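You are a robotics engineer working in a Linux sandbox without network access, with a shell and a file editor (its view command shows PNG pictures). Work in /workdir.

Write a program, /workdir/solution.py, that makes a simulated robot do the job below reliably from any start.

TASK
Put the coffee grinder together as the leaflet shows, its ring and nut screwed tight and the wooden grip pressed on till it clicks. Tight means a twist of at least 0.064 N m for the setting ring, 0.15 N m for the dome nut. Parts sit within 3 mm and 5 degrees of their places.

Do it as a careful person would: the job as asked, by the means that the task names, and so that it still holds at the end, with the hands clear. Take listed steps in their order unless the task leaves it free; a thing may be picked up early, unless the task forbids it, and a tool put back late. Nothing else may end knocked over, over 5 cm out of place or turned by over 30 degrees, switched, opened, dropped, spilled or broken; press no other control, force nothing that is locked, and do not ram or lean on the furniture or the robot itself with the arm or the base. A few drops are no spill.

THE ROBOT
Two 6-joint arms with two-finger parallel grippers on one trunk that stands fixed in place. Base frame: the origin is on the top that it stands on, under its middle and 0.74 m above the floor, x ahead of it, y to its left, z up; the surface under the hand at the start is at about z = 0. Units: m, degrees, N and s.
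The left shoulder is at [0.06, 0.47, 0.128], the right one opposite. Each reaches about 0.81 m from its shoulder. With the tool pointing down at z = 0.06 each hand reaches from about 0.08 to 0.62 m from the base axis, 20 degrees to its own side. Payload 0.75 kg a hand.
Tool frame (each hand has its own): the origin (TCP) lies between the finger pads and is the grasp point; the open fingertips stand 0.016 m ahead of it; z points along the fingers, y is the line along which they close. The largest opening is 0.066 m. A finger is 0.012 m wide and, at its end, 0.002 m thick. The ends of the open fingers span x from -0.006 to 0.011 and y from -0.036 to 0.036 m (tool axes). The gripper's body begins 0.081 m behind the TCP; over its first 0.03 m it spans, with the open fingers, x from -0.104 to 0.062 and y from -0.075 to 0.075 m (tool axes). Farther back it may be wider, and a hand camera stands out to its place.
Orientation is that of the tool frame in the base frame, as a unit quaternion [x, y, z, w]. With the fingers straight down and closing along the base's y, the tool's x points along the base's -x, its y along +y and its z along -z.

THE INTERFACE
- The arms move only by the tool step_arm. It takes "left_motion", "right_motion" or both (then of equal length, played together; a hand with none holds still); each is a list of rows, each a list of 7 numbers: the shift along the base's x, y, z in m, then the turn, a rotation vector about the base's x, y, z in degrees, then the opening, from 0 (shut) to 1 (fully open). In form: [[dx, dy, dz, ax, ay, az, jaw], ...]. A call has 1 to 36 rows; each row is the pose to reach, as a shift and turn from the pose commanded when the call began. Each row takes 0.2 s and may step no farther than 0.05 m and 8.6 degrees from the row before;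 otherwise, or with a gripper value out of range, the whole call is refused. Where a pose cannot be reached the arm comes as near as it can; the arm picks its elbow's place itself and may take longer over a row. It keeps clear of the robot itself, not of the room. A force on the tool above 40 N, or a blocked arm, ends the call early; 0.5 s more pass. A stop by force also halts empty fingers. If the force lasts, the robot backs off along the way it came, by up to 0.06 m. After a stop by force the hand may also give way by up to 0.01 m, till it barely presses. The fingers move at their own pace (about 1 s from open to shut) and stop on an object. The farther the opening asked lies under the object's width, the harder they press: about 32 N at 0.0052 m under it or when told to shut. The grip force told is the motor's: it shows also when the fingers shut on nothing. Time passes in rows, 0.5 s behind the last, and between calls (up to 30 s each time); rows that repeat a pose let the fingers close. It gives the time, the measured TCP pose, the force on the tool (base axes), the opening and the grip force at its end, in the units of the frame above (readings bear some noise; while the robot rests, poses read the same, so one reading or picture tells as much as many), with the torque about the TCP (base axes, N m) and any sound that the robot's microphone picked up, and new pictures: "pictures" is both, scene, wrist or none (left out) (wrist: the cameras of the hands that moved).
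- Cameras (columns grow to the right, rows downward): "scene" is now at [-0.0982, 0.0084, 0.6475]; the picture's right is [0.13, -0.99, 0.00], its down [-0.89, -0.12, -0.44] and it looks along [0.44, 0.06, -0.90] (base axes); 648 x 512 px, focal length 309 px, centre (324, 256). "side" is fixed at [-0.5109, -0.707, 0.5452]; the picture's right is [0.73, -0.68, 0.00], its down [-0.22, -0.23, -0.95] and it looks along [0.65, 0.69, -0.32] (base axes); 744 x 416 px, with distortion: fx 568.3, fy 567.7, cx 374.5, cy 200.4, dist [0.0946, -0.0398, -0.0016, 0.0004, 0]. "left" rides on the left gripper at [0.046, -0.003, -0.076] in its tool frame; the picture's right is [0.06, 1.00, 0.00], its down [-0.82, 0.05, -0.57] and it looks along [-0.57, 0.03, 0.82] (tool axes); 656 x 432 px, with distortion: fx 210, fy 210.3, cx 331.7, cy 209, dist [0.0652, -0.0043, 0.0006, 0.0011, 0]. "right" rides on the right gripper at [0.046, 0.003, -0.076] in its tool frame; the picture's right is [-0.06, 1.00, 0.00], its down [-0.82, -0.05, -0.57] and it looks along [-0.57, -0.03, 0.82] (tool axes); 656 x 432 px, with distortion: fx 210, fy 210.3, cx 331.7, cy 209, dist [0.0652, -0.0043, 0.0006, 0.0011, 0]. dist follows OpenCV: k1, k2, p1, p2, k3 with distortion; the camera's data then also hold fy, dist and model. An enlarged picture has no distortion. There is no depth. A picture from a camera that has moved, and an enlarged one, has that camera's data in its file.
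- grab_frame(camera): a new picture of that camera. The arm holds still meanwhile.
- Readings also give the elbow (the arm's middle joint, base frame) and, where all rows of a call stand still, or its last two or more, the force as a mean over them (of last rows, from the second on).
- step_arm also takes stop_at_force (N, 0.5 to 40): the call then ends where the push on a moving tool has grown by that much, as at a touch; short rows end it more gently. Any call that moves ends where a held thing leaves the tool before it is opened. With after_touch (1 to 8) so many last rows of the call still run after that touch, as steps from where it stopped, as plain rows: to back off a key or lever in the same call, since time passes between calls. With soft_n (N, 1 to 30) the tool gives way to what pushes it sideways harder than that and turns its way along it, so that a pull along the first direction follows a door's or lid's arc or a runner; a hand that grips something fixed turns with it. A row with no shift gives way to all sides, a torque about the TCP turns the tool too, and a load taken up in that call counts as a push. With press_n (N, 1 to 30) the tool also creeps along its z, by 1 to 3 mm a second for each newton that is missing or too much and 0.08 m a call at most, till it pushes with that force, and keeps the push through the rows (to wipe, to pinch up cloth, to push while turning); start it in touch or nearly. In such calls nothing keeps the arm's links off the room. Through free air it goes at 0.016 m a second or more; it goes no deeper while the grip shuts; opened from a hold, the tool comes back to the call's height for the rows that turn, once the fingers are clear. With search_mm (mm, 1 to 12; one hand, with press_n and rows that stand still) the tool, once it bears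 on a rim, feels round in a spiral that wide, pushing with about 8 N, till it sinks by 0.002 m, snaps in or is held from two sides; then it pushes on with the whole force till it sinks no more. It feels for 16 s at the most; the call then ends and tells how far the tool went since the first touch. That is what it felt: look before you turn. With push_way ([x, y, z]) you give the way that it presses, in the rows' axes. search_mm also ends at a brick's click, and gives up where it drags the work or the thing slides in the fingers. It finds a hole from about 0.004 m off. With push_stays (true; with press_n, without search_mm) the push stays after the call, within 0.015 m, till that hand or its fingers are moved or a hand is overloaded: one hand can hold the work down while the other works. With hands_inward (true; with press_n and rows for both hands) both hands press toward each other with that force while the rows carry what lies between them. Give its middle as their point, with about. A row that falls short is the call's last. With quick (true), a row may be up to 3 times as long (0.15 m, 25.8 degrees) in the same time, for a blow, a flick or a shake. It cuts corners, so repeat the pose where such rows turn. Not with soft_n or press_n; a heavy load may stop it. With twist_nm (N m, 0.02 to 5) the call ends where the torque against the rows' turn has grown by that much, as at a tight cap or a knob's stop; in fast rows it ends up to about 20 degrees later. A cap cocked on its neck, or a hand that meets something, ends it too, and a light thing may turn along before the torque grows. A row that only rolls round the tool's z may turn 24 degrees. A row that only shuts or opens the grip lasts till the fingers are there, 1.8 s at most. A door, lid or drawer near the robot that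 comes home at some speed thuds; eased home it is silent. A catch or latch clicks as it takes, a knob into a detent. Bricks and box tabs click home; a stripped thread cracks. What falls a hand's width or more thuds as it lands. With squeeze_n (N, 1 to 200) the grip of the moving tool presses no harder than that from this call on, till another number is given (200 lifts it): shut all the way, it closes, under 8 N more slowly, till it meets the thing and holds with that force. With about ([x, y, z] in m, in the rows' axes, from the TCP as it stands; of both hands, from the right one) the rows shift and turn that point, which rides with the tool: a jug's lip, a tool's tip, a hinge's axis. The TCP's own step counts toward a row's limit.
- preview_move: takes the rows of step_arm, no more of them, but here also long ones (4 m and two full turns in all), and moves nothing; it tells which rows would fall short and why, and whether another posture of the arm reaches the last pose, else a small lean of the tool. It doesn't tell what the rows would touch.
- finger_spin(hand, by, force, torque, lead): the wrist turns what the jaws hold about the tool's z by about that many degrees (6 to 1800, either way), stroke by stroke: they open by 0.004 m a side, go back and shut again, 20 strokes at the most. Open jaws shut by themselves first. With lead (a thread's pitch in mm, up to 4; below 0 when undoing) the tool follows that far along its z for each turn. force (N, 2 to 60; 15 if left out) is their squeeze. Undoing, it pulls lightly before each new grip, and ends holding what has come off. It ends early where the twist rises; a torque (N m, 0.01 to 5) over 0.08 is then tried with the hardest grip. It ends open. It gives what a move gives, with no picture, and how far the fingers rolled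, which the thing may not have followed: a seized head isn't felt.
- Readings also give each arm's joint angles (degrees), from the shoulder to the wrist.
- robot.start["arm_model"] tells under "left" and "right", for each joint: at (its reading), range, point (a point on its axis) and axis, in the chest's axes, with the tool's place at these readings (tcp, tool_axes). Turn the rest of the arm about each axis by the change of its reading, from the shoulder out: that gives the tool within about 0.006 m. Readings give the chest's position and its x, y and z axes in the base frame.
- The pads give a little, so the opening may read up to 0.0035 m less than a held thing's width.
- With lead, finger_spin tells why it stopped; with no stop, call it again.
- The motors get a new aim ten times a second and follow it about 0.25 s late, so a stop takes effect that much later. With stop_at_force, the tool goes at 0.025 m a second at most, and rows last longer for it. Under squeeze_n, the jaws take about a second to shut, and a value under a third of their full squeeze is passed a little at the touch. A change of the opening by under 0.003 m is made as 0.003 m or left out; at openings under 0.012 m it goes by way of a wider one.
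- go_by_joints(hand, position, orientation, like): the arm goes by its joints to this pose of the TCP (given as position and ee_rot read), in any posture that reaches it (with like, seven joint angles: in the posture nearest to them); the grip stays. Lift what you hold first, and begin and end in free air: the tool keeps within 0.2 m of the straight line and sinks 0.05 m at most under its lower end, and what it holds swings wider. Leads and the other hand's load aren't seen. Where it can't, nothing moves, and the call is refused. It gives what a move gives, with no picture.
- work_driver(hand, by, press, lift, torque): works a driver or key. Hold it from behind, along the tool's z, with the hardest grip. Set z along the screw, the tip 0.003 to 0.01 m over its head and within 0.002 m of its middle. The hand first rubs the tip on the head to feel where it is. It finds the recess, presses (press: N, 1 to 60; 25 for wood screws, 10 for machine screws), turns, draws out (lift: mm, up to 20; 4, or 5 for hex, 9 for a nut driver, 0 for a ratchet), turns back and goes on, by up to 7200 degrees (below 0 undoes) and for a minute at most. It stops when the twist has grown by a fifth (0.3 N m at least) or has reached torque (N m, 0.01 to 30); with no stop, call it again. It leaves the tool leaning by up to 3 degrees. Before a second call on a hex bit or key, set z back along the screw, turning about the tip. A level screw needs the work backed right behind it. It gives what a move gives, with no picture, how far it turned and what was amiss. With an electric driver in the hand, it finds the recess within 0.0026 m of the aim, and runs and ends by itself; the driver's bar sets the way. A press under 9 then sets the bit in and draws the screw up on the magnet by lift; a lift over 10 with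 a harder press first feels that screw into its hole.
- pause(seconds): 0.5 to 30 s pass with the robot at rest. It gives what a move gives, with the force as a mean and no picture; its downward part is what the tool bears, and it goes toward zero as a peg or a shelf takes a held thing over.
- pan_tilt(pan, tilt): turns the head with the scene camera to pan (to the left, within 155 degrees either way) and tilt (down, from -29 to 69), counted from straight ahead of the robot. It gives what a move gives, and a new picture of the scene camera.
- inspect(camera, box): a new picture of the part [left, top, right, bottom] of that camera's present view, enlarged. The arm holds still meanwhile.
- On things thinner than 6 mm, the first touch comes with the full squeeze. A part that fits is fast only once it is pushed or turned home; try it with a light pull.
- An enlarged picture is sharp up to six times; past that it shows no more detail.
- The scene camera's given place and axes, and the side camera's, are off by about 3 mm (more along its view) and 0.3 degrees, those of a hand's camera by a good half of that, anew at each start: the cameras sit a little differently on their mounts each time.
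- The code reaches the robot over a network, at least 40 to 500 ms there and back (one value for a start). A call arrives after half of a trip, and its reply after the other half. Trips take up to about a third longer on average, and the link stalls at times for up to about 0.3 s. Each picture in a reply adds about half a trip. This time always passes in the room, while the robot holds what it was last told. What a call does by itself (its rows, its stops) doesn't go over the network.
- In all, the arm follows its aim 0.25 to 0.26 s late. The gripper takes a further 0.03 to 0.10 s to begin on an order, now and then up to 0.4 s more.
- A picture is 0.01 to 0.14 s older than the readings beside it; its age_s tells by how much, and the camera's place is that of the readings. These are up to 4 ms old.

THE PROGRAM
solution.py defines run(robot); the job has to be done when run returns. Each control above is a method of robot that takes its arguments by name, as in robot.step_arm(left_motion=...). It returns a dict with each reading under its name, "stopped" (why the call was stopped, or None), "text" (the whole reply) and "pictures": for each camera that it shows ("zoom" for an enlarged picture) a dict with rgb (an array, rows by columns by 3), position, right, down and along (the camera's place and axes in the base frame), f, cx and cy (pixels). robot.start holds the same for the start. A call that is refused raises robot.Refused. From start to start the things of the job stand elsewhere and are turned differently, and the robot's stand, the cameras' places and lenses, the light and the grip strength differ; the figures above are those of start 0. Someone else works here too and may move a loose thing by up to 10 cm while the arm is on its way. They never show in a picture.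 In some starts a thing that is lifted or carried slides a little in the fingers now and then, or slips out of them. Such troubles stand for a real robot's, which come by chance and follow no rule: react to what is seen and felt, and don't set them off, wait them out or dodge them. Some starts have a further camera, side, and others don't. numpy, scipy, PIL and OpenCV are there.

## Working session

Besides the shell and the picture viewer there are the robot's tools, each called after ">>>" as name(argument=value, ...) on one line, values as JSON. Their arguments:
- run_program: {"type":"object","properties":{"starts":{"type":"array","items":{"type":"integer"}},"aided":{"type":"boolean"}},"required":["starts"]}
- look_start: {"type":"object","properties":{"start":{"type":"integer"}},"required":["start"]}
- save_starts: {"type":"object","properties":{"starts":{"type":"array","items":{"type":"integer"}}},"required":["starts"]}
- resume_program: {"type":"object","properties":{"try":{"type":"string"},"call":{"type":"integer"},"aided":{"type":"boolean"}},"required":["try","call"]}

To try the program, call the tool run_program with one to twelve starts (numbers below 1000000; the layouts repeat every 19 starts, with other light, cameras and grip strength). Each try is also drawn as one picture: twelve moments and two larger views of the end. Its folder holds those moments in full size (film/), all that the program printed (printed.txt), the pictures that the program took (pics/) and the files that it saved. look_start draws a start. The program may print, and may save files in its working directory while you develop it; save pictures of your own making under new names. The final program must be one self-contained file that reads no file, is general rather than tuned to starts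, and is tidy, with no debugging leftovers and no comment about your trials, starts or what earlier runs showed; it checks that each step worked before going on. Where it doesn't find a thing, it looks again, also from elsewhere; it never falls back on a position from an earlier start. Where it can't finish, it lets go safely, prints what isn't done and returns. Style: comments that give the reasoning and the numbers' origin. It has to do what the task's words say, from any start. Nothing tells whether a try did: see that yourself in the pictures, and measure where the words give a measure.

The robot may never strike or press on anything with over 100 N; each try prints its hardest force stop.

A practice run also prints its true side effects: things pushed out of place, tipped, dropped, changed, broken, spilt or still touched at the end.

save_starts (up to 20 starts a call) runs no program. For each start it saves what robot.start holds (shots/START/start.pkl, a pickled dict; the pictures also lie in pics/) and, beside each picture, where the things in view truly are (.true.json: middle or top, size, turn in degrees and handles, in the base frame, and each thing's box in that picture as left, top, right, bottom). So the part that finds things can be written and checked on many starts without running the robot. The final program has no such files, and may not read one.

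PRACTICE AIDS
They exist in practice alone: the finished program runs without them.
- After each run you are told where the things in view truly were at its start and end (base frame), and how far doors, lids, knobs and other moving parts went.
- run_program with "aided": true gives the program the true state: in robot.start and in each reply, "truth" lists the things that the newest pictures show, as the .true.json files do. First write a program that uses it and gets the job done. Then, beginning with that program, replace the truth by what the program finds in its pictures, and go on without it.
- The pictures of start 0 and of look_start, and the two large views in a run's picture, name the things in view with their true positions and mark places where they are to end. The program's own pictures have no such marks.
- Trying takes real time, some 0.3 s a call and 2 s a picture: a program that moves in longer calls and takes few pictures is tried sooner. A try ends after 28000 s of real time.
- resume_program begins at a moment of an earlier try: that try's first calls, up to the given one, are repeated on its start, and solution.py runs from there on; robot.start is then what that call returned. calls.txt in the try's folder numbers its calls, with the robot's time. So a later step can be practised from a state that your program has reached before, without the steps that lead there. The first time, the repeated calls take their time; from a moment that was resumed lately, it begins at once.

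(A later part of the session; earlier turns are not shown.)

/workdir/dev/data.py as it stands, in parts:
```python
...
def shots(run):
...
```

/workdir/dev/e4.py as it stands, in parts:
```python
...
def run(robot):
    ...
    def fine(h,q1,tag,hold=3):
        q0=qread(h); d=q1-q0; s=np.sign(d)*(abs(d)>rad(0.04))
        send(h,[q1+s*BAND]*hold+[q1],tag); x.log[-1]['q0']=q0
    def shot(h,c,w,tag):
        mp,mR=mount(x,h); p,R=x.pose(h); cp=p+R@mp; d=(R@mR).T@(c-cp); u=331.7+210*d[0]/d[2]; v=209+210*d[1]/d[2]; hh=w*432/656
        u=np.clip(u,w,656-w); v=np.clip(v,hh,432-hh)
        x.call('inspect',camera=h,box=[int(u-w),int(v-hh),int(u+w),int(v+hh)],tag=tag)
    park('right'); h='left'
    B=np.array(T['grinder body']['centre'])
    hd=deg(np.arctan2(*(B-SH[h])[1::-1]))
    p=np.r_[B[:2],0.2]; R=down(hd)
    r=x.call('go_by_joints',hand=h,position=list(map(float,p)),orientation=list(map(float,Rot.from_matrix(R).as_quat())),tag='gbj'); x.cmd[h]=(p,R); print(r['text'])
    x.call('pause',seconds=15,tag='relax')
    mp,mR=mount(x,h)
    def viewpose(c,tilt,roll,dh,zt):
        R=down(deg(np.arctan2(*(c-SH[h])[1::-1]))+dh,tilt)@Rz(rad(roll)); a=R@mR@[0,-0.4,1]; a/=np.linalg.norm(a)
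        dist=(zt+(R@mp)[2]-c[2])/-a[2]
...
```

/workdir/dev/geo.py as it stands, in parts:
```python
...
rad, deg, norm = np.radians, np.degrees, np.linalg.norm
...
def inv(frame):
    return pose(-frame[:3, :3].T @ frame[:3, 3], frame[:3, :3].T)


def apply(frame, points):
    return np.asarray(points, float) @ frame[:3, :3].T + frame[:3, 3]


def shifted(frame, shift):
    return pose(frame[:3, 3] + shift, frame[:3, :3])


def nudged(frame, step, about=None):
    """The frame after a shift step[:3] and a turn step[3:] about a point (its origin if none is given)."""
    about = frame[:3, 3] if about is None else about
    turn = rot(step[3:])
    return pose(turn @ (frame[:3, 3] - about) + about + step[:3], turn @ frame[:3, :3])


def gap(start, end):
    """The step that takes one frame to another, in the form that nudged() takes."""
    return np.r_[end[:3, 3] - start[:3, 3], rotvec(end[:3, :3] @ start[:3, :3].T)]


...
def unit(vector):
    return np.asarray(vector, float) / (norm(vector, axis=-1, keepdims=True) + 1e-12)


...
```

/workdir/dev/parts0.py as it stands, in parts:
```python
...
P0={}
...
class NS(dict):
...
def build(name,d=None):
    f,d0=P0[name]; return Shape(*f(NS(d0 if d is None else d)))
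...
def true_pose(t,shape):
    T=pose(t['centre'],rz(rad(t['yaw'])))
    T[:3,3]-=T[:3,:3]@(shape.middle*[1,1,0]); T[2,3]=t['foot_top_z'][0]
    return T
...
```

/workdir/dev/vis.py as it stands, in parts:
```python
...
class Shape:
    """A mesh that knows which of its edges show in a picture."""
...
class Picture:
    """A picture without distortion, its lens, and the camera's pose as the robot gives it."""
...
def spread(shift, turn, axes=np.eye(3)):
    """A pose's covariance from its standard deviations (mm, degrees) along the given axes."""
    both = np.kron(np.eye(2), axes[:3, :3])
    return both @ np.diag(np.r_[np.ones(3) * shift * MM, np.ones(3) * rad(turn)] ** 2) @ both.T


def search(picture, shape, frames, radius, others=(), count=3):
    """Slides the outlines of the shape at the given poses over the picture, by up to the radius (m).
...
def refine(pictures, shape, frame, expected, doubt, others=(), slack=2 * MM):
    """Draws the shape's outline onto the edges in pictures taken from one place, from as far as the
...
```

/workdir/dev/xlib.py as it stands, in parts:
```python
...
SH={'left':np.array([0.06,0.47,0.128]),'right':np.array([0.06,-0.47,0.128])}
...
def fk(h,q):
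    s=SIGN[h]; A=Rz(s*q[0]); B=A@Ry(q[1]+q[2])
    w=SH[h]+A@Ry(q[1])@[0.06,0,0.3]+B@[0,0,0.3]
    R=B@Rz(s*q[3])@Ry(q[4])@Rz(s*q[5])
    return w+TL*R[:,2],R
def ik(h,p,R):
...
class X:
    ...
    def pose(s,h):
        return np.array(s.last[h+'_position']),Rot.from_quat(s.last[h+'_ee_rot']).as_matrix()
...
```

```bash
cd /workdir/dev; cat > kin2.py <<'E'
from parts0 import *; from data import *
import xlib,pickle
np.set_printoptions(precision=2,suppress=True,linewidth=200)
def world_shape(truth,names):
    sol=[]
    for n,t in truth.items():
        if n in names and t['tilt']==0:
            T=true_pose(t,build(n)); f,d=P0[n]
            sol+=[x@T[:3,:3].T+T[:3,3]*1000 for x in f(NS(d))]
    return Shape(*sol)
OUT={}
for run in ('007_start3','007_start18','007_start7'):
    L=pickle.load(open(f'/workdir/runs/{run}/log.pkl','rb'))
    S=shots(run); out=[]
    last=None
    for s in S:
        name=s['tag']; 
        tr=[t for t in L[s['i']]['reply'].get('truth',[]) if t['name']==name]
        if not tr: continue
        sh=build(name); pic=Picture(s['pic']); W=true_pose(tr[0],sh); C=inv(pic.pose); T=C@W
        cov=spread(12,3,C); c=search(pic,sh,[shifted(T,unit(T[:3,3])*d) for d in (-0.02,-0.01,0,0.01,0.02)],0.03,count=3)
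        if not c: continue
        r=[refine([pic],sh,f,T,cov,slack=0.006) for _,f in c]
        f,sc,info=max(r,key=lambda a:a[1])
        st=s['state']; h='left'
        tool=pose(st[h+'_position'],Rotation.from_quat(st[h+'_ee_rot']).as_matrix())
        true=W@inv(f)@inv(pic.pose)@tool
        q=xlib.ik(h,tool[:3,3],tool[:3,:3]); dq=deg(xlib.ik(h,true[:3,3],true[:3,:3])-q)
        g=gap(tool,true)
        print(run[9:],s['i'],f"{L[s['i']-1]['tag']:9s}{name[-6:]:7s}{sc:.2f}",'q',deg(q).round(1),'d',(g[:3]*1000).round(1),deg(g[3:]).round(2),'dq',dq.round(2))
        out.append(dict(name=name,sc=sc,f=f,info=info,W=W,tool=tool,cam=pic.pose,q=q,i=s['i'],tag=L[s['i']-1]['tag']))
    OUT[run]=out
pickle.dump(OUT,open('kin2.pkl','wb'))
E
python3 kin2.py | head -92
```

```text
3 6 f0       r body 0.74 q [65.7  5.2 95.7  0.1 80.1  0. ] d [-2.3  0.7  5.6] [0.34 0.46 3.  ] dq [ 0.1  -0.17 -0.86  0.34  1.52  3.04]
3 8 j0 1.5   r body 0.78 q [67.3  5.1 96.5 -0.1 79.8  0.1] d [-2.6  0.9  5.6] [0.34 0.37 3.  ] dq [ 0.15 -0.25 -0.76  0.3   1.47  3.09]
3 10 j0 -0.5  r body 0.74 q [66.7  5.1 95.5  0.1 80.2  0.1] d [-2.3  0.7  5.3] [0.37 0.5  2.97] dq [ 0.08 -0.12 -0.86  0.38  1.51  2.99]
3 12 j0 -1.0  r body 0.73 q [65.6  5.  96.6 -0.1 79.6 -0. ] d [-2.   0.6  5.4] [0.41 0.48 3.02] dq [ 0.07 -0.09 -0.93  0.34  1.58  3.03]
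3 14 j1 1.5   r body 0.75 q [65.8  6.9 95.9 -0.  80.   0.1] d [-1.2  0.3  5.2] [0.48 0.76 2.89] dq [-0.19  0.13 -1.16  0.65  1.76  2.58]
3 16 j1 -0.5  r body 0.75 q [65.7  6.1 96.  -0.  79.6  0.2] d [-1.3  0.5  5.4] [0.39 0.77 2.89] dq [-0.18  0.05 -1.11  0.64  1.72  2.59]
3 18 j1 -1.0  r body 0.73 q [65.7  5.3 96.2  0.2 79.6 -0. ] d [-2.2  0.7  5.7] [0.37 0.47 3.02] dq [ 0.08 -0.17 -0.88  0.35  1.56  3.04]
3 20 j2 1.5   r body 0.56 q [65.8  5.  98.3 -0.1 79.9  0.2] d [0.6 0.9 7.1] [0.49 2.12 2.48] dq [-1.13  0.45 -1.9   1.82  2.78  1.  ]
3 22 j2 -0.5  r body 0.60 q [65.5  5.  96.8  0.2 79.7  0.1] d [-0.5  0.8  6.6] [0.49 1.47 2.81] dq [-0.63  0.25 -1.56  1.22  2.35  1.98]
3 24 j2 -1.0  r body 0.73 q [65.8  4.9 95.8 -0.1 80.1  0.4] d [-0.8  0.2  5. ] [0.49 1.01 2.82] dq [-0.3   0.29 -1.32  0.78  1.88  2.39]
3 26 j3 1.5   r body 0.77 q [65.8  5.  96.6  1.6 79.6 -0.2] d [-2.   0.7  5.8] [0.42 0.57 2.96] dq [ 0.   -0.15 -0.93  0.42  1.6   2.94]
3 28 j3 -0.5  r body 0.74 q [65.8  4.9 95.8  0.9 79.9  0.4] d [0.5 0.9 6.9] [0.47 1.96 2.65] dq [-0.98  0.42 -1.83  1.63  2.62  1.47]
3 30 j3 -1.0  r body 0.76 q [65.7  4.9 96.  -0.1 79.4 -0. ] d [-0.7  0.3  5.1] [0.48 1.01 2.79] dq [-0.32  0.27 -1.32  0.76  1.9   2.34]
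3 32 j4 1.5   r body 0.75 q [65.8  5.  95.6  0.1 81.7  0.4] d [0.4 0.7 7.1] [0.6  1.96 2.65] dq [-0.96  0.55 -2.02  1.62  2.81  1.46]
3 34 j4 -0.5  r body 0.63 q [65.8  4.9 96.3 -0.2 80.8  0. ] d [0.2 0.8 6.7] [0.51 1.77 2.71] dq [-0.87  0.42 -1.8   1.49  2.56  1.59]
3 36 j4 -1.0  r body 0.75 q [65.6  4.9 95.6  0.1 79.9  0.4] d [-2.3  0.7  5.5] [0.39 0.45 3.02] dq [ 0.12 -0.13 -0.9   0.29  1.56  3.1 ]
3 38 j5 1.5   r body 0.74 q [65.8  4.9 96.4 -0.2 79.7  1.9] d [-1.6  0.7  5.3] [0.42 0.71 2.93] dq [-0.1   0.01 -1.04  0.55  1.71  2.73]
3 40 j5 -0.5  r body 0.75 q [65.7  4.9 95.9  0.  79.9  1.1] d [-1.6  0.6  5.6] [0.37 0.7  2.94] dq [-0.1  -0.01 -1.07  0.54  1.69  2.76]
3 42 j5 -1.0  r body 0.77 q [65.8  4.9 95.5 -0.  80.  -0.1] d [-0.4  0.4  5.1] [0.45 1.08 2.77] dq [-0.4   0.27 -1.32  0.84  1.89  2.24]
3 68 z        r body 0.59 q [65.8  4.9 97.9 -0.  78.1  0.1] d [-0.2  0.8  6.3] [0.49 1.71 2.72] dq [-0.76  0.33 -1.61  1.41  2.42  1.69]
3 70 z        r body 0.76 q [65.8  4.9 94.7 -0.  81.4  0.1] d [-0.   0.7  6.5] [0.48 1.59 2.8 ] dq [-0.73  0.39 -1.74  1.31  2.42  1.9 ]
3 72 z        r body 0.57 q [65.8  4.9 98.   0.1 77.8  0.1] d [-0.6  0.   4.7] [0.51 1.11 2.81] dq [-0.38  0.34 -1.34  0.86  1.9   2.26]
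3 74 z        r body 0.77 q [65.8  4.9 94.2 -0.  81.8  0.1] d [-1.2  0.3  5.1] [0.48 0.83 2.86] dq [-0.19  0.21 -1.25  0.62  1.81  2.58]
3 76 z        r body 0.60 q [65.7  4.9 97.8 -0.  77.9  0.2] d [-0.5  0.9  6.5] [0.42 1.59 2.8 ] dq [-0.68  0.21 -1.51  1.33  2.32  1.87]
3 78 z        r body 0.77 q [65.7  4.9 94.6 -0.  81.5 -0. ] d [-0.5  0.8  6.6] [0.47 1.45 2.83] dq [-0.61  0.3  -1.63  1.19  2.34  2.06]
3 81 big      r body 0.63 q [ 62.4  -1.6 102.3   3.3  75.3 -59.6] d [-0.   2.8  6.1] [0.58 1.37 2.69] dq [-0.66 -0.03 -1.16  0.81  2.22  2.04]
3 84 big      r body 0.63 q [ 76.7 -18.5 121.6 -15.5  60.6 -51.3] d [-1.2  3.4  5. ] [-0.    1.24  3.09] dq [-0.11 -0.3  -0.96  0.66  2.19  2.44]
3 87 big      r body 0.83 q [ 65.   15.8  77.6  -2.4  98.4 -92.1] d [0.2 1.6 5.8] [0.55 0.3  2.76] dq [-0.4   0.19 -1.29  0.53  1.82  2.33]
3 90 big      r body 0.81 q [  68.7   25.6   69.    -7.3  105.2 -108.9] d [0.1 1.4 6.2] [ 0.5  -0.45  2.82] dq [-0.25  0.11 -1.25  0.28  1.76  2.5 ]
3 93 big      r body 0.63 q [ 63.4  13.1  86.6   1.5  89.7 -72.7] d [0.4 2.1 6.2] [0.7  0.78 2.62] dq [-0.57  0.08 -1.2   0.73  2.02  2.03]
3 97 big      hopper 0.80 q [40.4 22.5 74.6  2.2 91.2 72.5] d [ 1.1 -1.   3.9] [0.22 0.76 3.53] dq [-0.35  0.64 -1.68  0.8   1.62  3.2 ]
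3 100 big      hopper 0.78 q [ 43.  -13.  116.3   1.5  54.8  56.3] d [-0.8 -1.   3.8] [-0.84  1.72  3.38] dq [-0.02  0.19 -1.07  0.49  1.48  3.54]
3 103 big      hopper 0.79 q [ 40.9   7.5  88.8  -2.9  86.6 -95.1] d [-2.3  1.3  4.1] [0.17 0.43 3.6 ] dq [-0.1  -0.18 -0.54  0.35  1.31  3.41]
3 106 big      hopper 0.76 q [ 35.9   9.   85.9   7.4  90.  -30.3] d [-2.4 -0.8  4.7] [0.58 0.93 3.45] dq [ 0.1   0.07 -0.92  0.39  1.47  3.75]
3 109 big      hopper 0.76 q [39.   9.  91.8  4.9 76.2 50.8] d [-1.  -1.5  3.8] [-0.04  0.85  3.26] dq [ 0.06  0.13 -0.9   0.38  1.12  3.37]
3 112 big      r body 0.53 q [ 53.3  -7.6 112.9  13.4  65.8 -92.7] d [-0.6  2.5  6.1] [0.99 1.66 2.68] dq [-0.39 -0.01 -1.28  0.16  2.51  2.92]
3 115 big      r body 0.61 q [ 61.    5.2  93.8   5.   83.1 -51. ] d [0.2 2.  6.3] [0.72 1.2  2.63] dq [-0.59  0.15 -1.32  0.77  2.2   2.14]
3 118 big      r body 0.58 q [ 56.7 -14.7 119.7   9.5  59.4 -83.1] d [-0.8  3.1  6.1] [0.77 1.75 2.68] dq [-0.43 -0.16 -1.24  0.21  2.64  2.75]
3 122 big      r body 0.92 q [ 63.5   0.2 104.    0.4  65.3 103.5] d [ 1.8 -1.1  5.5] [0.43 1.66 2.94] dq [-0.61  0.75 -2.11  0.93  2.47  2.19]
3 125 big      r body 0.87 q [62.8  2.  94.9  4.8 76.6 63.4] d [-1.3 -3.6  7.2] [1.85 0.78 2.79] dq [ 0.65  1.49 -3.39 -0.55  3.62  3.81]
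3 128 big      g burr 0.78 q [ 76.7  -8.5 106.8   1.4  79.   99.3] d [ 1.6 -0.4  7.1] [0.24 0.92 3.74] dq [-0.69  0.19 -1.56  0.7   1.74  3.01]
3 131 big      g burr 0.75 q [ 76.7  -8.6 106.9   1.   78.8  99.1] d [1.9 0.2 7.2] [0.2  0.95 3.85] dq [-0.79  0.08 -1.48  0.73  1.73  3.01]
3 134 big      g burr 0.77 q [ 74.6  -6.5 105.4   0.6  78.  112.5] d [ 1.8 -0.7  6.5] [0.3  0.98 3.57] dq [-0.69  0.36 -1.65  0.72  1.8   2.82]
3 137 big      g burr 0.76 q [ 76.7  -6.7 105.7  -1.9  77.2 120.5] d [ 2.1 -0.6  6.5] [0.22 0.95 3.71] dq [-0.73  0.36 -1.66  0.71  1.82  2.83]
18 6 f0       r body 0.88 q [57.1 23.3 71.1 -0.  87.1 -0.2] d [ -8.2 -15.8   1. ] [-4.49 -3.63 -2.81] dq [ 2.15 -2.33  3.56 -0.71 -6.96 -0.55]
18 8 j0 1.5   r body 0.84 q [58.7 23.1 71.2 -0.1 86.9  0.1] d [ -8.5 -15.8   0.9] [-4.62 -3.36 -2.82] dq [ 2.08 -2.23  3.43 -0.56 -6.89 -0.65]
18 10 j0 -0.5  r body 0.85 q [58.1 23.2 71.   0.1 87.4 -0.2] d [ -8.5 -15.8   1.1] [-4.58 -3.56 -2.79] dq [ 2.16 -2.32  3.51 -0.71 -6.95 -0.53]
18 12 j0 -1.0  r body 0.87 q [57.  23.1 70.7 -0.3 87.1  0.1] d [ -8.5 -15.9   1. ] [-4.49 -3.73 -2.84] dq [ 2.22 -2.39  3.68 -0.79 -7.07 -0.48]
18 14 j1 1.5   r body 0.84 q [57.2 24.6 70.6  0.2 87.4 -0.2] d [ -8.2 -15.8   0.4] [-4.61 -3.66 -2.79] dq [ 2.13 -2.41  3.76 -0.69 -7.2  -0.57]
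18 16 j1 -0.5  r body 0.84 q [57.1 24.6 70.5 -0.1 87.6  0.1] d [ -8.3 -15.7   0.4] [-4.5  -3.64 -2.82] dq [ 2.16 -2.38  3.72 -0.73 -7.09 -0.53]
18 18 j1 -1.0  r body 0.87 q [57.1 23.7 71.2 -0.  87.1 -0.3] d [ -8.1 -15.4   0.4] [-4.51 -3.68 -2.89] dq [ 2.13 -2.4   3.75 -0.75 -7.12 -0.63]
18 20 j2 1.5   r body 0.85 q [57.1 23.6 72.7  0.2 87.4  0.1] d [ -8.3 -15.3  -0.1] [-4.56 -3.65 -2.81] dq [ 2.17 -2.42  3.76 -0.71 -7.15 -0.54]
18 22 j2 -0.5  r body 0.87 q [57.1 23.3 71.7 -0.3 87.3 -0.3] d [ -8.3 -15.7   0.4] [-4.53 -3.56 -2.87] dq [ 2.14 -2.34  3.61 -0.64 -7.01 -0.59]
18 24 j2 -1.0  r body 0.85 q [57.1 23.3 70.7  0.3 87.4  0.1] d [ -8.1 -15.6   1. ] [-4.45 -3.58 -2.79] dq [ 2.12 -2.32  3.52 -0.68 -6.88 -0.6 ]
18 26 j3 1.5   r body 0.85 q [57.2 23.3 70.6  1.5 87.1 -0.2] d [ -8.  -15.7   1. ] [-4.54 -3.58 -2.67] dq [ 2.09 -2.29  3.51 -0.62 -6.95 -0.68]
18 28 j3 -0.5  r body 0.86 q [57.1 23.3 70.7  1.  87.7 -0.2] d [ -8.1 -15.6   0.8] [-4.53 -3.69 -2.71] dq [ 2.15 -2.36  3.62 -0.73 -7.05 -0.59]
18 30 j3 -1.0  r body 0.87 q [57.1 23.2 70.8 -0.3 87.2  0.1] d [ -8.2 -16.    1.1] [-4.49 -3.62 -2.84] dq [ 2.16 -2.3   3.5  -0.7  -6.93 -0.56]
18 32 j4 1.5   r body 0.89 q [57.1 23.2 70.7 -0.  88.9 -0.3] d [ -8.3 -15.4   0.4] [-4.52 -3.6  -2.77] dq [ 2.16 -2.42  3.7  -0.68 -7.03 -0.52]
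18 34 j4 -0.5  r body 0.86 q [57.1 23.1 70.6  0.1 88.3 -0.1] d [ -8.1 -15.9   0.8] [-4.48 -3.54 -2.81] dq [ 2.13 -2.27  3.45 -0.64 -6.86 -0.6 ]
18 36 j4 -1.0  r body 0.87 q [57.1 23.1 70.3 -0.  87.5 -0.3] d [ -8.  -16.    1.4] [-4.56 -3.61 -2.8 ] dq [ 2.11 -2.32  3.49 -0.65 -6.95 -0.6 ]
18 38 j5 1.5   r body 0.86 q [57.1 23.1 71.1 -0.  87.4  1.7] d [ -8.4 -16.1   1.1] [-4.15 -3.53 -2.57] dq [ 2.24 -2.05  3.05 -0.83 -6.39 -0.22]
18 40 j5 -0.5  r body 0.87 q [57.1 23.  70.6  0.  87.4  1. ] d [ -8.2 -16.    1. ] [-4.52 -3.61 -2.79] dq [ 2.14 -2.3   3.53 -0.67 -6.98 -0.56]
18 42 j5 -1.0  r body 0.87 q [57.1 23.  70.5 -0.  87.4 -0.3] d [ -8.1 -15.8   0.9] [-4.48 -3.55 -2.78] dq [ 2.11 -2.28  3.51 -0.65 -6.91 -0.59]
18 68 z        r body 0.86 q [57.2 23.1 72.5 -0.  85.6 -0.1] d [ -8.5 -15.5   0.7] [-4.49 -3.59 -2.85] dq [ 2.16 -2.35  3.64 -0.69 -7.01 -0.57]
18 70 z        r body 0.33 q [56.9 23.1 69.1 -0.1 89.1  0. ] d [ -2.3 -26.3  -6.5] [-1.45 -0.5  -3.32] dq [ 1.77  3.66 -4.63  0.33 -0.52 -1.55]
18 72 z        r body 0.86 q [57.2 23.1 72.7 -0.  85.7 -0.1] d [ -8.4 -15.5   0.6] [-4.5  -3.56 -2.85] dq [ 2.14 -2.33  3.61 -0.66 -6.98 -0.6 ]
18 74 z        r body 0.89 q [56.8 23.1 68.5 -0.  89.7 -0.3] d [ -8.  -15.7   0.7] [-4.43 -3.64 -2.76] dq [ 2.13 -2.36  3.67 -0.71 -7.   -0.55]
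18 76 z        r body 0.87 q [57.1 23.  72.6 -0.  85.8 -0.1] d [ -8.1 -15.7   0.8] [-4.48 -3.62 -2.83] dq [ 2.14 -2.27  3.49 -0.71 -6.94 -0.58]
18 78 z        r body 0.88 q [57.1 23.1 68.5 -0.1 89.7 -0.1] d [ -8.1 -15.5   0.6] [-4.46 -3.57 -2.77] dq [ 2.11 -2.39  3.71 -0.67 -6.99 -0.58]
18 81 big      r body 0.94 q [ 54.5  16.4  78.8   3.3  80.8 -58.5] d [ -6.3 -15.3   2.4] [-4.06 -4.   -2.56] dq [ 2.14 -2.    2.87 -0.9  -6.46 -0.65]
18 84 big      r body 0.17 q [ 69.6  -7.6 114.5 -22.9  50.6 -51.5] d [ -5.8 -32.   10.1] [-0.57  1.19  0.24] dq [ 2.22  4.56 -7.3   1.24  3.17  1.12]
18 87 big      r body 0.90 q [ 57.   27.4  59.9  -0.8  96.7 -98.2] d [ -6.8 -16.4  -0.2] [-4.13 -3.52 -2.66] dq [ 2.05 -2.08  3.35 -0.8  -6.65 -0.51]
18 90 big      r body 0.89 q [  59.7   39.2   43.6   -3.7  109.  -116.3] d [ -7.6 -16.5  -3.1] [-4.35 -2.97 -2.84] dq [ 1.94 -2.62  4.7  -0.48 -7.38 -0.46]
18 93 big      r body 0.89 q [ 56.9  23.1  71.9   0.2  86.3 -76.6] d [ -7.  -16.1   0.8] [-4.15 -3.66 -2.77] dq [ 2.13 -1.93  2.95 -0.9  -6.48 -0.54]
18 97 big      hopper 0.66 q [ 16.8   4.8 101.2  -0.9  90.3  68.2] d [ 3.1 -3.3 -3.6] [-1.82 -4.05 -1.83] dq [ 0.3  -2.    2.51  0.16 -4.95 -1.55]
18 100 big      hopper 0.75 q [ 25.6 -32.6 130.9  -7.4  67.3  61.4] d [-3.  -9.5  6. ] [-1.01 -5.73 -2.63] dq [ 4.2  -3.82  2.38 -2.63 -3.78  2.61]
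18 103 big      hopper 0.78 q [  14.2  -19.2  118.    -0.7   75.7 -103.2] d [ 1.1 -2.7  3. ] [-0.04 -5.3  -2.43] dq [ 1.33 -3.15  2.54 -1.23 -4.55 -0.82]
18 106 big      hopper 0.78 q [ 12.8 -16.  113.5   0.8  81.7 -33.4] d [ 0.3 -2.2  1.5] [-0.15 -5.43 -2.27] dq [ 1.19 -3.39  2.94 -1.06 -4.86 -0.96]
18 109 big      hopper 0.64 q [ 16.9  -8.3 112.9  -1.1  78.7  49.6] d [ 5.2 -4.6  6.1] [-1.58 -2.34 -1.93] dq [ 0.04 -0.89 -0.34  0.78 -1.5  -2.06]
18 113 big      r body 0.78 q [ 48.7   0.5 104.3  13.8  56.  -95.9] d [ -3.2 -12.9   8.5] [-2.29 -4.64 -2.29] dq [ 2.35 -1.22  0.75 -1.7  -4.3  -0.5 ]
18 116 big      r body 0.94 q [ 56.7  14.9  80.5   0.2  79.1 -52.8] d [ -6.7 -15.8   3. ] [-4.07 -3.79 -2.86] dq [ 2.17 -1.8   2.53 -0.97 -6.2  -0.57]
18 119 big      r body 0.70 q [ 52.3  -5.2 112.4   8.   48.1 -85.1] d [ -6.5 -13.1  13.8] [-1.87 -4.48 -2.2 ] dq [ 3.12 -1.43  0.   -3.37 -2.88  1.77]
18 123 big      r body 0.89 q [56.5 19.7 77.2  1.  81.4 98.4] d [ -9.4 -17.9   2.1] [-3.9  -4.51 -2.75] dq [ 2.9  -1.94  2.85 -1.8  -6.6   0.38]
18 126 big      r body 0.92 q [58.1 20.7 67.7 -0.2 91.2 61.3] d [ -9.8 -17.4   1.4] [-4.26 -4.17 -2.76] dq [ 2.73 -2.27  3.42 -1.43 -6.94  0.04]
18 129 big      g burr 0.84 q [ 52.7 -30.4 131.7 -10.8  58.1 -60.3] d [ -9.6 -15.2   9.4] [-3.39 -4.13 -3.45] dq [ 4.98 -2.47  1.29 -2.85 -3.49  3.08]
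18 132 big      g burr 0.78 q [ 42.4 -11.7 114.5   4.2  70.   60.6] d [ -5.1 -12.8   4.6] [-3.09 -5.14 -2.35] dq [ 3.22 -2.76  2.41 -1.47 -5.56  0.88]
18 135 big      g burr 0.78 q [ 62.  -28.7 131.5 -15.2  58.2 100.6] d [-14.8 -19.4   8.7] [-3.92 -3.6  -3.59] dq [ 6.4  -1.63  0.94 -3.79 -3.27  5.08]
18 139 big      g burr 0.78 q [  45.     8.8   91.5   -0.8   87.3 -145.3] d [ -2.7 -14.7  -1.6] [-2.83 -4.21 -1.81] dq [ 2.37 -1.59  2.16 -1.04 -5.51  0.87]
18 143 big      g burr 0.78 q [ 59.6 -28.6 135.5 -16.6  50.7 149.4] d [-15.2 -22.9   9.4] [-2.67 -3.98 -3.03] dq [ 7.84 -0.45  0.05 -6.17 -1.78  8.17]
7 7 f0       r body 0.90 q [58.9  8.  91.6  0.  80.9  0.4] d [ 2.5 -0.9  0.7] [ 0.51 -1.99 -0.04] dq [ 0.75 -0.01 -0.09 -2.   -0.45  1.05]
7 9 j0 1.5   r body 0.90 q [60.5  7.9 92.3 -0.1 80.6 -0. ] d [ 2.8 -1.2  0.4] [ 0.46 -2.03 -0.06] dq [ 0.74  0.06 -0.13 -2.02 -0.49  1.05]
7 11 j0 -0.5  r body 0.89 q [59.7  7.9 91.5 -0.1 81.3  0.3] d [ 2.8 -1.2  0.5] [ 0.41 -1.99 -0.04] dq [ 0.71  0.03 -0.11 -1.95 -0.54  1.  ]Exception ignored on flushing sys.stdout:
BrokenPipeError: [Errno 32] Broken pipe
```

```bash
cd /workdir/dev; python3 kin2.py > /tmp/kin2.txt; cat > kin3.py <<'E'
from geo import *
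import xlib,pickle
from scipy.optimize import least_squares
np.set_printoptions(precision=2,suppress=True,linewidth=200)
OUT=pickle.load(open('kin2.pkl','rb'))
def FK(q): p,R=xlib.fk('left',q); return pose(p,R)
def lever(q):
    r2=0.06*np.cos(q[1])+0.3*np.sin(q[1]); r3=0.3*np.sin(q[1]+q[2]); p,R=xlib.fk('left',q)
    hd=np.array([np.cos(-q[0]),np.sin(-q[0]),0]); r5=0.1*R[:,2]@hd
    return np.array([0,(r2*1.5+r3*1+r5*0.6),(r3+r5*0.6),0,r5,0])
for model in ('q','q+shift','q+shift+sag','q+shift+sag+rot','shift+sag+rot'):
  print(model)
  for run,V in OUT.items():
    V=[v for v in V if v['sc']>0.65 and not(run=='007_start3' and v['i']>120 and v['name']=='grinder body')]
    names=sorted({v['name'] for v in V})
    def res(x,show=False):
        r=[]
        for v in V:
            k=names.index(v['name']); W=nudged(v['W'],x[24+6*k:30+6*k])
            T=FK(v['q']+x[:6]+x[6:12]*lever(v['q']))
            T=nudged(T,x[12:18],about=xlib.SH['left'])
            M=inv(v['tool'])@v['cam']; M=nudged(M,x[18:24])
            f=inv(T@M)@W
            g=gap(f,v['f']); cov=np.linalg.inv(v['info']+np.eye(6)*1)*9+spread(0.15,0.1)
            L=np.linalg.cholesky(np.linalg.inv(cov)); r.append(L.T@g)
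            if show:
                c=np.array([0,0,0.088 if 'body' in v['name'] else 0.03]); e=apply(v['f'],c)-apply(f,c); ray=unit(apply(f,c))
                v['e']=np.r_[norm(np.cross(e,ray))*1000,e@ray*1000]
        s=lambda key,val: val if key in model.split('+') else 1e-6
        sig=np.r_[[s('q',rad(3))]*6,[s('sag',rad(5))]*6,[s('shift',0.008)]*3,[s('rot',rad(2))]*3,[0.002]*3,[rad(0.2)]*3,np.tile([0.0004]*3+[1e-4,1e-4,rad(0.4)],len(names))]
        return np.r_[np.concatenate(r),x/sig]
    s=least_squares(res,np.zeros(24+6*len(names)),x_scale=0.001,loss='soft_l1'); x=s.x; res(x,True)
    E=np.array([v['e'] for v in V])
    print(' ',run,f'cost {s.cost:.0f}','dq',deg(x[:6]),'sag',deg(x[[7,8,10]]),'base',x[12:15]*1000,deg(x[15:18]),'cam',x[18:21]*1000,deg(x[21:24]))
    print('      lat rms small/big',np.sqrt((E[:,0]**2)[[v['tag']!='big' for v in V]].mean()).round(2),np.sqrt((E[:,0]**2)[[v['tag']=='big' for v in V]].mean()).round(2),'depth',E[:,1].std().round(2))
    if model=='q+shift+sag': print('     ',E[:,0].round(2))
E
python3 kin3.py
```

```text
qTraceback (most recent call last):
  File "/workdir/dev/kin3.py", line 32, in <module>
    s=least_squares(res,np.zeros(24+6*len(names)),x_scale=0.001,loss='soft_l1'); x=s.x; res(x,True)
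    return func(*args, **kwargs)
    vector_fun = VectorFunction(
        fun_wrapped,
    ...<6 lines>...
        workers=workers
    )
    self._update_fun()
    ~~~~~~~~~~~~~~~~^^
    self.f = self.fun_wrapped(xp_copy(self.x))
             ~~~~~~~~~~~~~~~~^^^^^^^^^^^^^^^^^
    return np.atleast_1d(self.fun(x))
                         ~~~~~~~~^^^
    return self.f(x, *self.args, **self.kwargs)
           ~~~~~~^^^^^^^^^^^^^^^^^^^^^^^^^^^^^^
  File "/workdir/dev/kin3.py", line 24, in res
    g=gap(f,v['f']); cov=np.linalg.inv(v['info']+np.eye(6)*1)*9+spread(0.15,0.1)
                                                                ^^^^^^
NameError: name 'spread' is not defined
```

```bash
cd /workdir/dev; sed -i 's/from geo import/from vis import/' kin3.py; time python3 kin3.py
```

```text
q
  007_start3 cost 29 dq [-0.3   0.28 -0.68  0.6   1.06  2.9 ] sag [-0. -0.  0.] base [ 0. -0.  0.] [-0.  0.  0.] cam [ 0.49 -1.71 -3.45] [ 0.02  0.04 -0.  ]
      lat rms small/big 0.25 0.23 depth 0.55
  007_start18 cost 195 dq [ 1.37 -0.36  0.51 -1.13 -5.62 -1.03] sag [ 0. -0. -0.] base [-0.  0.  0.] [ 0.  0. -0.] cam [ 1.78  0.74 -0.04] [ 0.31 -0.25 -0.  ]
      lat rms small/big 0.27 0.86 depth 1.16
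  007_start7 cost 19 dq [ 0.76  0.13  0.   -1.94 -0.59  1.18] sag [-0.  0.  0.] base [ 0. -0. -0.] [-0. -0. -0.] cam [ 0.99 -0.27 -1.4 ] [-0.05 -0.1   0.  ]
      lat rms small/big 0.15 0.18 depth 0.2
q+shift
  007_start3 cost 28 dq [-0.33  0.19 -0.35  0.6   0.83  2.9 ] sag [ 0. -0. -0.] base [ 0.28 -0.76  1.61] [-0.  0.  0.] cam [ 0.46 -1.73 -2.98] [0.01 0.04 0.  ]
      lat rms small/big 0.25 0.21 depth 0.54
  007_start18 cost 68 dq [ 0.2   0.37 -0.12 -1.01 -5.91 -1.96] sag [-0.  0. -0.] base [-21.15  -0.29   0.97] [-0.  0. -0.] cam [ 1.19  0.72 -0.91] [ 0.3 -0.1  0. ]
      lat rms small/big 0.26 0.58 depth 0.57
  007_start7 cost 13 dq [ 0.48  0.02  0.13 -1.98 -0.64  1.03] sag [ 0. -0.  0.] base [-0.58 -2.12 -0.03] [ 0. -0. -0.] cam [ 0.99 -0.2  -1.29] [-0.03 -0.1  -0.  ]
      lat rms small/big 0.15 0.16 depth 0.22
q+shift+sag
  007_start3 cost 28 dq [-0.33  0.15 -0.2   0.61  0.85  2.9 ] sag [ 0.03 -0.51 -0.09] base [ 0.31 -0.84  1.26] [-0.  0.  0.] cam [ 0.46 -1.75 -3.16] [0.   0.05 0.  ]
      lat rms small/big 0.25 0.21 depth 0.54
      [0.19 0.27 0.25 0.11 0.1  0.17 0.08 0.16 0.15 0.39 0.35 0.27 0.04 0.23 0.2  0.48 0.4  0.22 0.28 0.39 0.23 0.27 0.19 0.21 0.22 0.12 0.09 0.19 0.11 0.04]
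  007_start18 cost 65 dq [ 0.17  1.03  0.15 -1.   -5.83 -2.04] sag [-0.82 -1.78 -0.27] base [-21.68  -0.01   1.63] [-0.  0. -0.] cam [ 1.3   0.69 -1.12] [ 0.3  -0.13  0.  ]
      lat rms small/big 0.26 0.65 depth 0.64
      [0.13 0.23 0.19 0.27 0.22 0.08 0.42 0.35 0.13 0.18 0.15 0.23 0.33 0.25 0.16 0.53 0.13 0.29 0.07 0.36 0.32 0.06 0.2  0.35 0.25 0.16 0.34 0.14 0.86 0.31 0.02 0.25 1.61 0.47 1.68 0.29 0.11 0.35 0.08
 0.43 0.63 0.24]
  007_start7 cost 13 dq [ 0.49 -0.06  0.08 -1.98 -0.65  1.04] sag [ 0.13  0.3  -0.17] base [-0.45 -2.2  -0.09] [ 0. -0. -0.] cam [ 0.99 -0.19 -1.37] [-0.02 -0.1  -0.  ]
      lat rms small/big 0.15 0.16 depth 0.21
      [0.21 0.16 0.21 0.05 0.13 0.14 0.09 0.2  0.01 0.16 0.08 0.19 0.18 0.17 0.13 0.05 0.12 0.09 0.14 0.04 0.18 0.26 0.17 0.07 0.12 0.31 0.08 0.08 0.11 0.16 0.14 0.11 0.16 0.05 0.24 0.23 0.15 0.07 0.3
 0.02 0.06]
q+shift+sag+rot
  007_start3 cost 28 dq [-0.14  0.2  -0.07  0.4   0.66  3.1 ] sag [-0.02 -0.45  0.42] base [ 0.29 -0.74  2.5 ] [-0.1   0.22  0.06] cam [ 0.3  -1.82 -2.94] [-0.    0.05  0.  ]
      lat rms small/big 0.25 0.22 depth 0.51
  007_start18 cost 65 dq [ 0.13  0.66  0.12 -1.04 -5.78 -2.03] sag [-0.66 -1.62  0.11] base [-21.47  -0.27   1.66] [ 0.13  0.28 -0.06] cam [ 1.34  0.55 -0.97] [ 0.25 -0.14  0.01]
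      lat rms small/big 0.26 0.63 depth 0.64
  007_start7 cost 13 dq [ 0.33  0.21  0.01 -1.96 -0.64  1.04] sag [ 0.05  0.37 -0.23] base [-0.63 -1.97 -0.03] [-0.11 -0.16 -0.15] cam [ 1.01 -0.11 -1.39] [ 0.   -0.11 -0.  ]
      lat rms small/big 0.15 0.16 depth 0.2
shift+sag+rot
  007_start3 cost 46 dq [-0.  0.  0.  0.  0.  0.] sag [-0.17  1.06  0.69] base [-1.18 -1.56  7.39] [0.13 0.69 0.17] cam [-0.17 -4.12 -1.91] [ 0.04  0.06 -3.05]
      lat rms small/big 0.25 0.25 depth 0.45
  007_start18 cost 311 dq [-0.  0.  0. -0. -0. -0.] sag [ -1.67 -19.93 -13.15] base [-22.94  -2.28 -42.9 ] [1.5  0.22 0.69] cam [  1.96   2.89 -15.89] [ 0.15 -0.25  3.16]
      lat rms small/big 0.63 2.25 depth 1.41
  007_start7 cost 161 dq [-0.  0.  0. -0. -0. -0.] sag [ 0.4  -1.64  3.49] base [-0.65  0.38 -2.94] [ 0.75 -1.61  0.58] cam [ 1.13 -0.25  0.7 ] [-0.14 -0.14  0.13]
      lat rms small/big 0.27 2.06 depth 0.59
real	3m55.000s
user	3m56.634s
sys	0m0.548s
```

```bash
cd /workdir/dev; cat > a5.py <<'E'
import pickle,numpy as np,xlib
from scipy.spatial.transform import Rotation as Rot
np.set_printoptions(precision=2,suppress=True,linewidth=220,formatter={'float':lambda v:'%5.2f'%v})
for run in ('007_start3','007_start7'):
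    L=pickle.load(open(f'/workdir/runs/{run}/log.pkl','rb'))
    for e in L:
        if 'q0' in e and e['tag'] in('rand','z'):
            st=e['state']; q=xlib.ik('left',np.array(st['left_position']),Rot.from_quat(st['left_ee_rot']).as_matrix())
            print(e['tag'][0],len(e['Q']),'want',np.degrees(e['Q'][-1]-e['q0']),'err',np.degrees(q-e['Q'][-1]),st['left_contact_force'],st['t'])
    print()
E
python3 a5.py
```

```text
r 6 want [-0.32 -0.95  0.60  0.01 -0.06 -0.01] err [ 0.07  0.93  0.68 -0.12 -0.31  0.04] [-1.2, 1.4, -1.9] 67.1
r 4 want [ 0.60 -1.36 -0.20  0.12  0.26  0.64] err [ 0.11  1.00  0.06 -0.04 -0.08  0.06] [1.3, -2.2, 0.6] 68.7
r 6 want [-0.37 -0.65 -0.45  0.04  0.12 -0.32] err [-0.08  0.67  0.00  0.05  0.25 -0.15] [-0.1, -1.9, 1.7] 70.7
r 4 want [-0.16 -0.22 -0.69 -0.05 -0.02 -0.10] err [-0.07  0.20 -0.16 -0.20  0.09 -0.09] [0.7, -1.5, 2.2] 72.3
r 6 want [ 0.53 -0.23  0.81  0.20 -0.70  0.56] err [ 0.22  0.25  0.51 -0.00  0.07  0.16] [-3.2, 5.2, -1.4] 74.3
r 4 want [-0.81 -0.07 -0.85  0.00  0.09 -0.76] err [ 0.05  0.11 -0.03  0.06  0.02 -0.11] [-0.7, 0.4, 1.4] 76.2
r 6 want [ 0.57 -0.30  0.11 -0.06  0.10  0.74] err [ 0.17  0.40  0.75 -0.20  0.22  0.15] [-2.1, 3.5, -1.0] 78.2
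r 4 want [-0.67 -1.17 -0.35  0.20  0.15 -0.65] err [-0.12  0.91 -0.29  0.17  0.50 -0.30] [1.0, -2.0, 1.1] 79.9
r 6 want [ 1.72  0.29 -0.55 -0.17 -0.86  1.90] err [ 0.28  1.37 -0.16 -0.46 -0.06  0.31] [2.1, -3.2, 1.1] 82.0
r 4 want [-1.61 -1.98  0.71  0.46  0.11 -1.64] err [-0.03  1.07  0.54  0.11  0.23 -0.11] [-0.7, 0.6, -2.1] 83.6
r 6 want [-0.77  0.24 -1.88 -0.11 -0.20 -0.69] err [-0.11  1.14 -0.06 -0.22 -0.14 -0.07] [1.5, -1.7, 0.9] 85.8
r 4 want [-0.19 -2.15  0.75  0.22  0.45 -0.24] err [-0.17  1.01  0.67  0.10  0.01 -0.25] [0.5, -0.2, -0.4] 87.4
r 6 want [ 1.31 -0.86 -0.51 -0.10 -0.32  1.39] err [ 0.03  0.85  0.20 -0.23 -0.35  0.07] [0.8, -1.8, 1.6] 89.5
r 4 want [-0.14 -0.85 -0.04  0.23  0.19 -0.19] err [-0.10  0.85  0.29  0.12 -0.12 -0.12] [2.3, -2.2, 1.7] 91.1
r 6 want [ 0.11 -0.93 -0.30 -0.12  0.21  0.13] err [ 0.20  0.91  0.14 -0.24  0.06  0.19] [1.6, -3.4, 1.9] 93.2
r 4 want [-0.29 -1.04  0.12  0.24 -0.18 -0.27] err [-0.08  0.85  0.69  0.21 -0.17 -0.18] [-1.6, 2.1, -2.0] 94.8
r 6 want [-0.04 -0.98 -0.68 -0.21  0.29  0.06] err [-0.09  0.80  0.10 -0.11 -0.02  0.13] [1.3, -1.3, 1.1] 96.8
r 4 want [ 0.30 -0.86  0.12  0.11 -0.16  0.08] err [ 0.14  0.83  0.70  0.12 -0.10  0.13] [-0.2, 0.8, -0.8] 98.5
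r 6 want [-0.27 -0.44 -1.47 -0.12  0.48 -0.25] err [-0.09  0.39  0.10  0.02  0.17  0.01] [0.6, -2.1, 1.8] 100.5
r 4 want [ 0.23 -0.39  0.13 -0.02 -0.41  0.13] err [ 0.10  0.41  0.85 -0.04 -0.28  0.12] [-2.2, 3.8, -2.8] 102.1
r 6 want [-0.21 -0.64 -0.43  0.04  0.09 -0.22] err [-0.07  0.68  0.03 -0.08  0.02 -0.06] [2.2, -2.5, 3.3] 104.1
r 4 want [ 0.24 -0.77 -0.01  0.08  0.05  0.22] err [-0.02  0.68  0.24  0.25 -0.13 -0.06] [0.8, -3.0, 1.5] 105.8
r 6 want [-0.20 -0.63 -0.07 -0.25 -0.09 -0.16] err [-0.22  0.57  0.10  0.03 -0.41 -0.22] [0.4, -2.4, 1.1] 107.8
r 4 want [ 0.19 -0.69 -0.20 -0.03  0.64  0.19] err [ 0.04  0.72 -0.01 -0.11  0.17  0.06] [2.0, -3.2, 1.9] 109.6
z 4 want [ 0.07 -0.18  1.20  0.11 -1.91  0.05] err [ 0.02  0.22  0.55 -0.01  0.06 -0.03] [-2.4, 4.9, -2.6] 111.3
z 4 want [-0.02 -0.88 -3.58  0.01  3.63  0.03] err [ 0.04  0.90  0.42 -0.04 -0.33 -0.01] [1.0, -2.0, 1.0] 113.6
z 4 want [-0.04 -0.23  2.61  0.04 -3.36  0.01] err [ 0.00  0.22  0.72  0.09 -0.18 -0.01] [-1.0, 3.0, -1.0] 115.7
z 4 want [-0.00 -0.88 -3.75 -0.09  3.87  0.01] err [ 0.00  0.91 -0.05 -0.05  0.13 -0.05] [-0.4, -0.2, 0.1] 117.9
z 4 want [-0.00 -0.24  3.09  0.05 -3.83  0.05] err [-0.02  0.19  0.44 -0.04 -0.06  0.09] [-1.5, 4.0, -1.6] 120.0
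z 4 want [ 0.02 -0.86 -3.47  0.04  3.75 -0.09] err [-0.02  0.89  0.28 -0.05 -0.18 -0.17] [1.3, -3.2, 1.2] 122.1

r 6 want [-0.32 -1.05 -0.04  0.01  0.16 -0.13] err [-0.15  0.82  0.47  0.04 -0.27 -0.34] [3.6, -3.7, 2.0] 57.2
r 4 want [ 0.75 -1.35  0.16 -0.04  0.17  0.94] err [ 0.13  1.05  0.83 -0.08  0.28  0.06] [-2.0, 2.0, -1.0] 58.6
r 6 want [-0.34 -0.67 -1.29  0.08 -0.20 -0.27] err [-0.15  0.64  0.25  0.13 -0.43 -0.36] [1.3, -3.1, 1.6] 60.4
r 4 want [-0.03 -0.15 -1.01 -0.13  0.70  0.17] err [ 0.05  0.19  0.13 -0.03  0.10  0.13] [0.1, 0.4, 0.7] 61.8
r 6 want [ 0.38 -0.30  0.62  0.03 -0.73  0.30] err [ 0.21  0.35  0.65 -0.05 -0.18  0.39] [-0.7, 1.6, 0.3] 63.7
r 4 want [-0.75 -0.08 -1.13  0.05  0.38 -0.93] err [-0.01  0.06  0.10 -0.03  0.25 -0.09] [0.9, -1.0, 1.8] 65.1
r 6 want [ 0.59 -0.35  0.11  0.03 -0.17  0.67] err [ 0.21  0.32  0.92 -0.16 -0.36  0.15] [-1.6, 2.7, -1.4] 66.9
r 4 want [-0.75 -1.01 -0.59  0.16  0.71 -0.69] err [-0.10  0.89  0.03  0.20  0.15 -0.32] [1.9, -1.0, 0.2] 68.3
r 6 want [ 1.73  0.06 -0.61 -0.20 -0.52  1.94] err [-0.00  1.22  0.03 -0.02 -0.17 -0.18] [1.7, -4.3, 1.4] 70.2
r 4 want [-1.32 -1.62  0.28  0.02  0.26 -1.14] err [-0.24  0.79  0.97 -0.02  0.08 -0.42] [-2.1, 3.6, -2.6] 71.6
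r 6 want [-0.40  0.65 -2.56  0.02  0.06 -0.22] err [-0.09  1.08  0.18  0.00  0.17 -0.27] [0.1, 1.2, -0.2] 73.5
r 4 want [-0.29 -2.03  0.50 -0.00  0.10 -0.10] err [-0.12  1.13  0.62 -0.05  0.09 -0.20] [-2.2, 4.0, -3.1] 74.9
r 6 want [ 1.21 -1.16 -0.23  0.05 -0.45  1.29] err [-0.17  1.06  0.15  0.31 -0.19 -0.31] [2.2, -5.0, 1.0] 76.7
r 4 want [ 0.06 -1.04 -0.01 -0.31  0.03  0.20] err [ 0.07  1.02  0.17 -0.15 -0.05  0.01] [3.0, -3.7, 1.7] 78.1
r 6 want [-0.07 -1.10 -0.18  0.15  0.14 -0.01] err [-0.09  0.85  0.41  0.17 -0.04  0.06] [2.8, -3.5, 2.0] 80.0
r 4 want [-0.01 -0.98 -0.16 -0.17 -0.08 -0.15] err [-0.10  0.94  0.04  0.04 -0.21 -0.29] [1.1, -3.1, 0.7] 81.4
r 6 want [-0.03 -1.05 -0.05 -0.04  0.33  0.16] err [ 0.04  1.00  0.10 -0.05 -0.02  0.22] [2.1, -5.3, 2.0] 83.2
r 4 want [ 0.15 -1.09  0.17  0.05 -0.16 -0.03] err [-0.01  1.03  0.73  0.18 -0.28  0.03] [-1.2, 0.5, -2.8] 84.6
r 6 want [-0.07 -0.62 -1.55 -0.18  0.69 -0.11] err [-0.36  0.61 -0.08  0.03  0.24 -0.45] [1.8, -2.1, 2.3] 86.4
r 4 want [ 0.48 -0.63  0.35 -0.03 -0.48  0.57] err [ 0.00  0.64  0.74 -0.04 -0.04 -0.08] [-3.0, 4.1, -2.4] 87.8
r 6 want [-0.13 -0.85 -0.32  0.04 -0.16 -0.05] err [-0.09  0.83 -0.12 -0.02 -0.04 -0.27] [0.0, -1.0, 0.7] 89.6
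r 4 want [ 0.24 -0.94  0.17  0.02  0.11  0.42] err [-0.10  0.93  0.77 -0.01  0.14  0.07] [-1.7, 3.3, -2.4] 91.0
r 6 want [-0.11 -0.86 -0.65  0.01 -0.34 -0.28] err [-0.06  0.76 -0.06  0.14  0.01 -0.27] [0.7, -0.5, 1.1] 92.9
r 4 want [ 0.02 -0.88 -0.05 -0.14  0.21  0.23] err [ 0.08  0.93  0.36 -0.09 -0.05  0.16] [3.2, -4.5, 1.9] 94.3
z 4 want [ 0.05 -0.43  0.87  0.09 -1.67 -0.04] err [ 0.19  0.41  0.80  0.37 -0.10  0.19] [-1.3, 2.4, -1.1] 95.7
z 4 want [-0.19 -1.01 -3.86 -0.37  3.77 -0.19] err [ 0.09  0.89  0.25 -0.21 -0.10  0.04] [2.5, -2.9, 1.6] 97.3
z 4 want [-0.09 -0.28  2.81  0.21 -3.57 -0.04] err [ 0.06  0.36  0.81  0.21 -0.10  0.19] [-2.4, 4.8, -1.9] 98.9
z 4 want [-0.06 -0.96 -3.87 -0.21  3.77 -0.19] err [ 0.05  0.88  0.18  0.01  0.12  0.12] [2.1, -3.3, 1.6] 100.5
z 4 want [-0.05 -0.27  2.88 -0.01 -3.78 -0.12] err [ 0.15  0.29  0.71 -0.00 -0.07  0.22] [-1.7, 3.2, -0.8] 102.1
z 4 want [-0.15 -0.89 -3.77  0.00  3.74 -0.22] err [-0.06  0.71  0.35  0.01  0.12 -0.15] [0.1, 0.0, -1.1] 103.7
```

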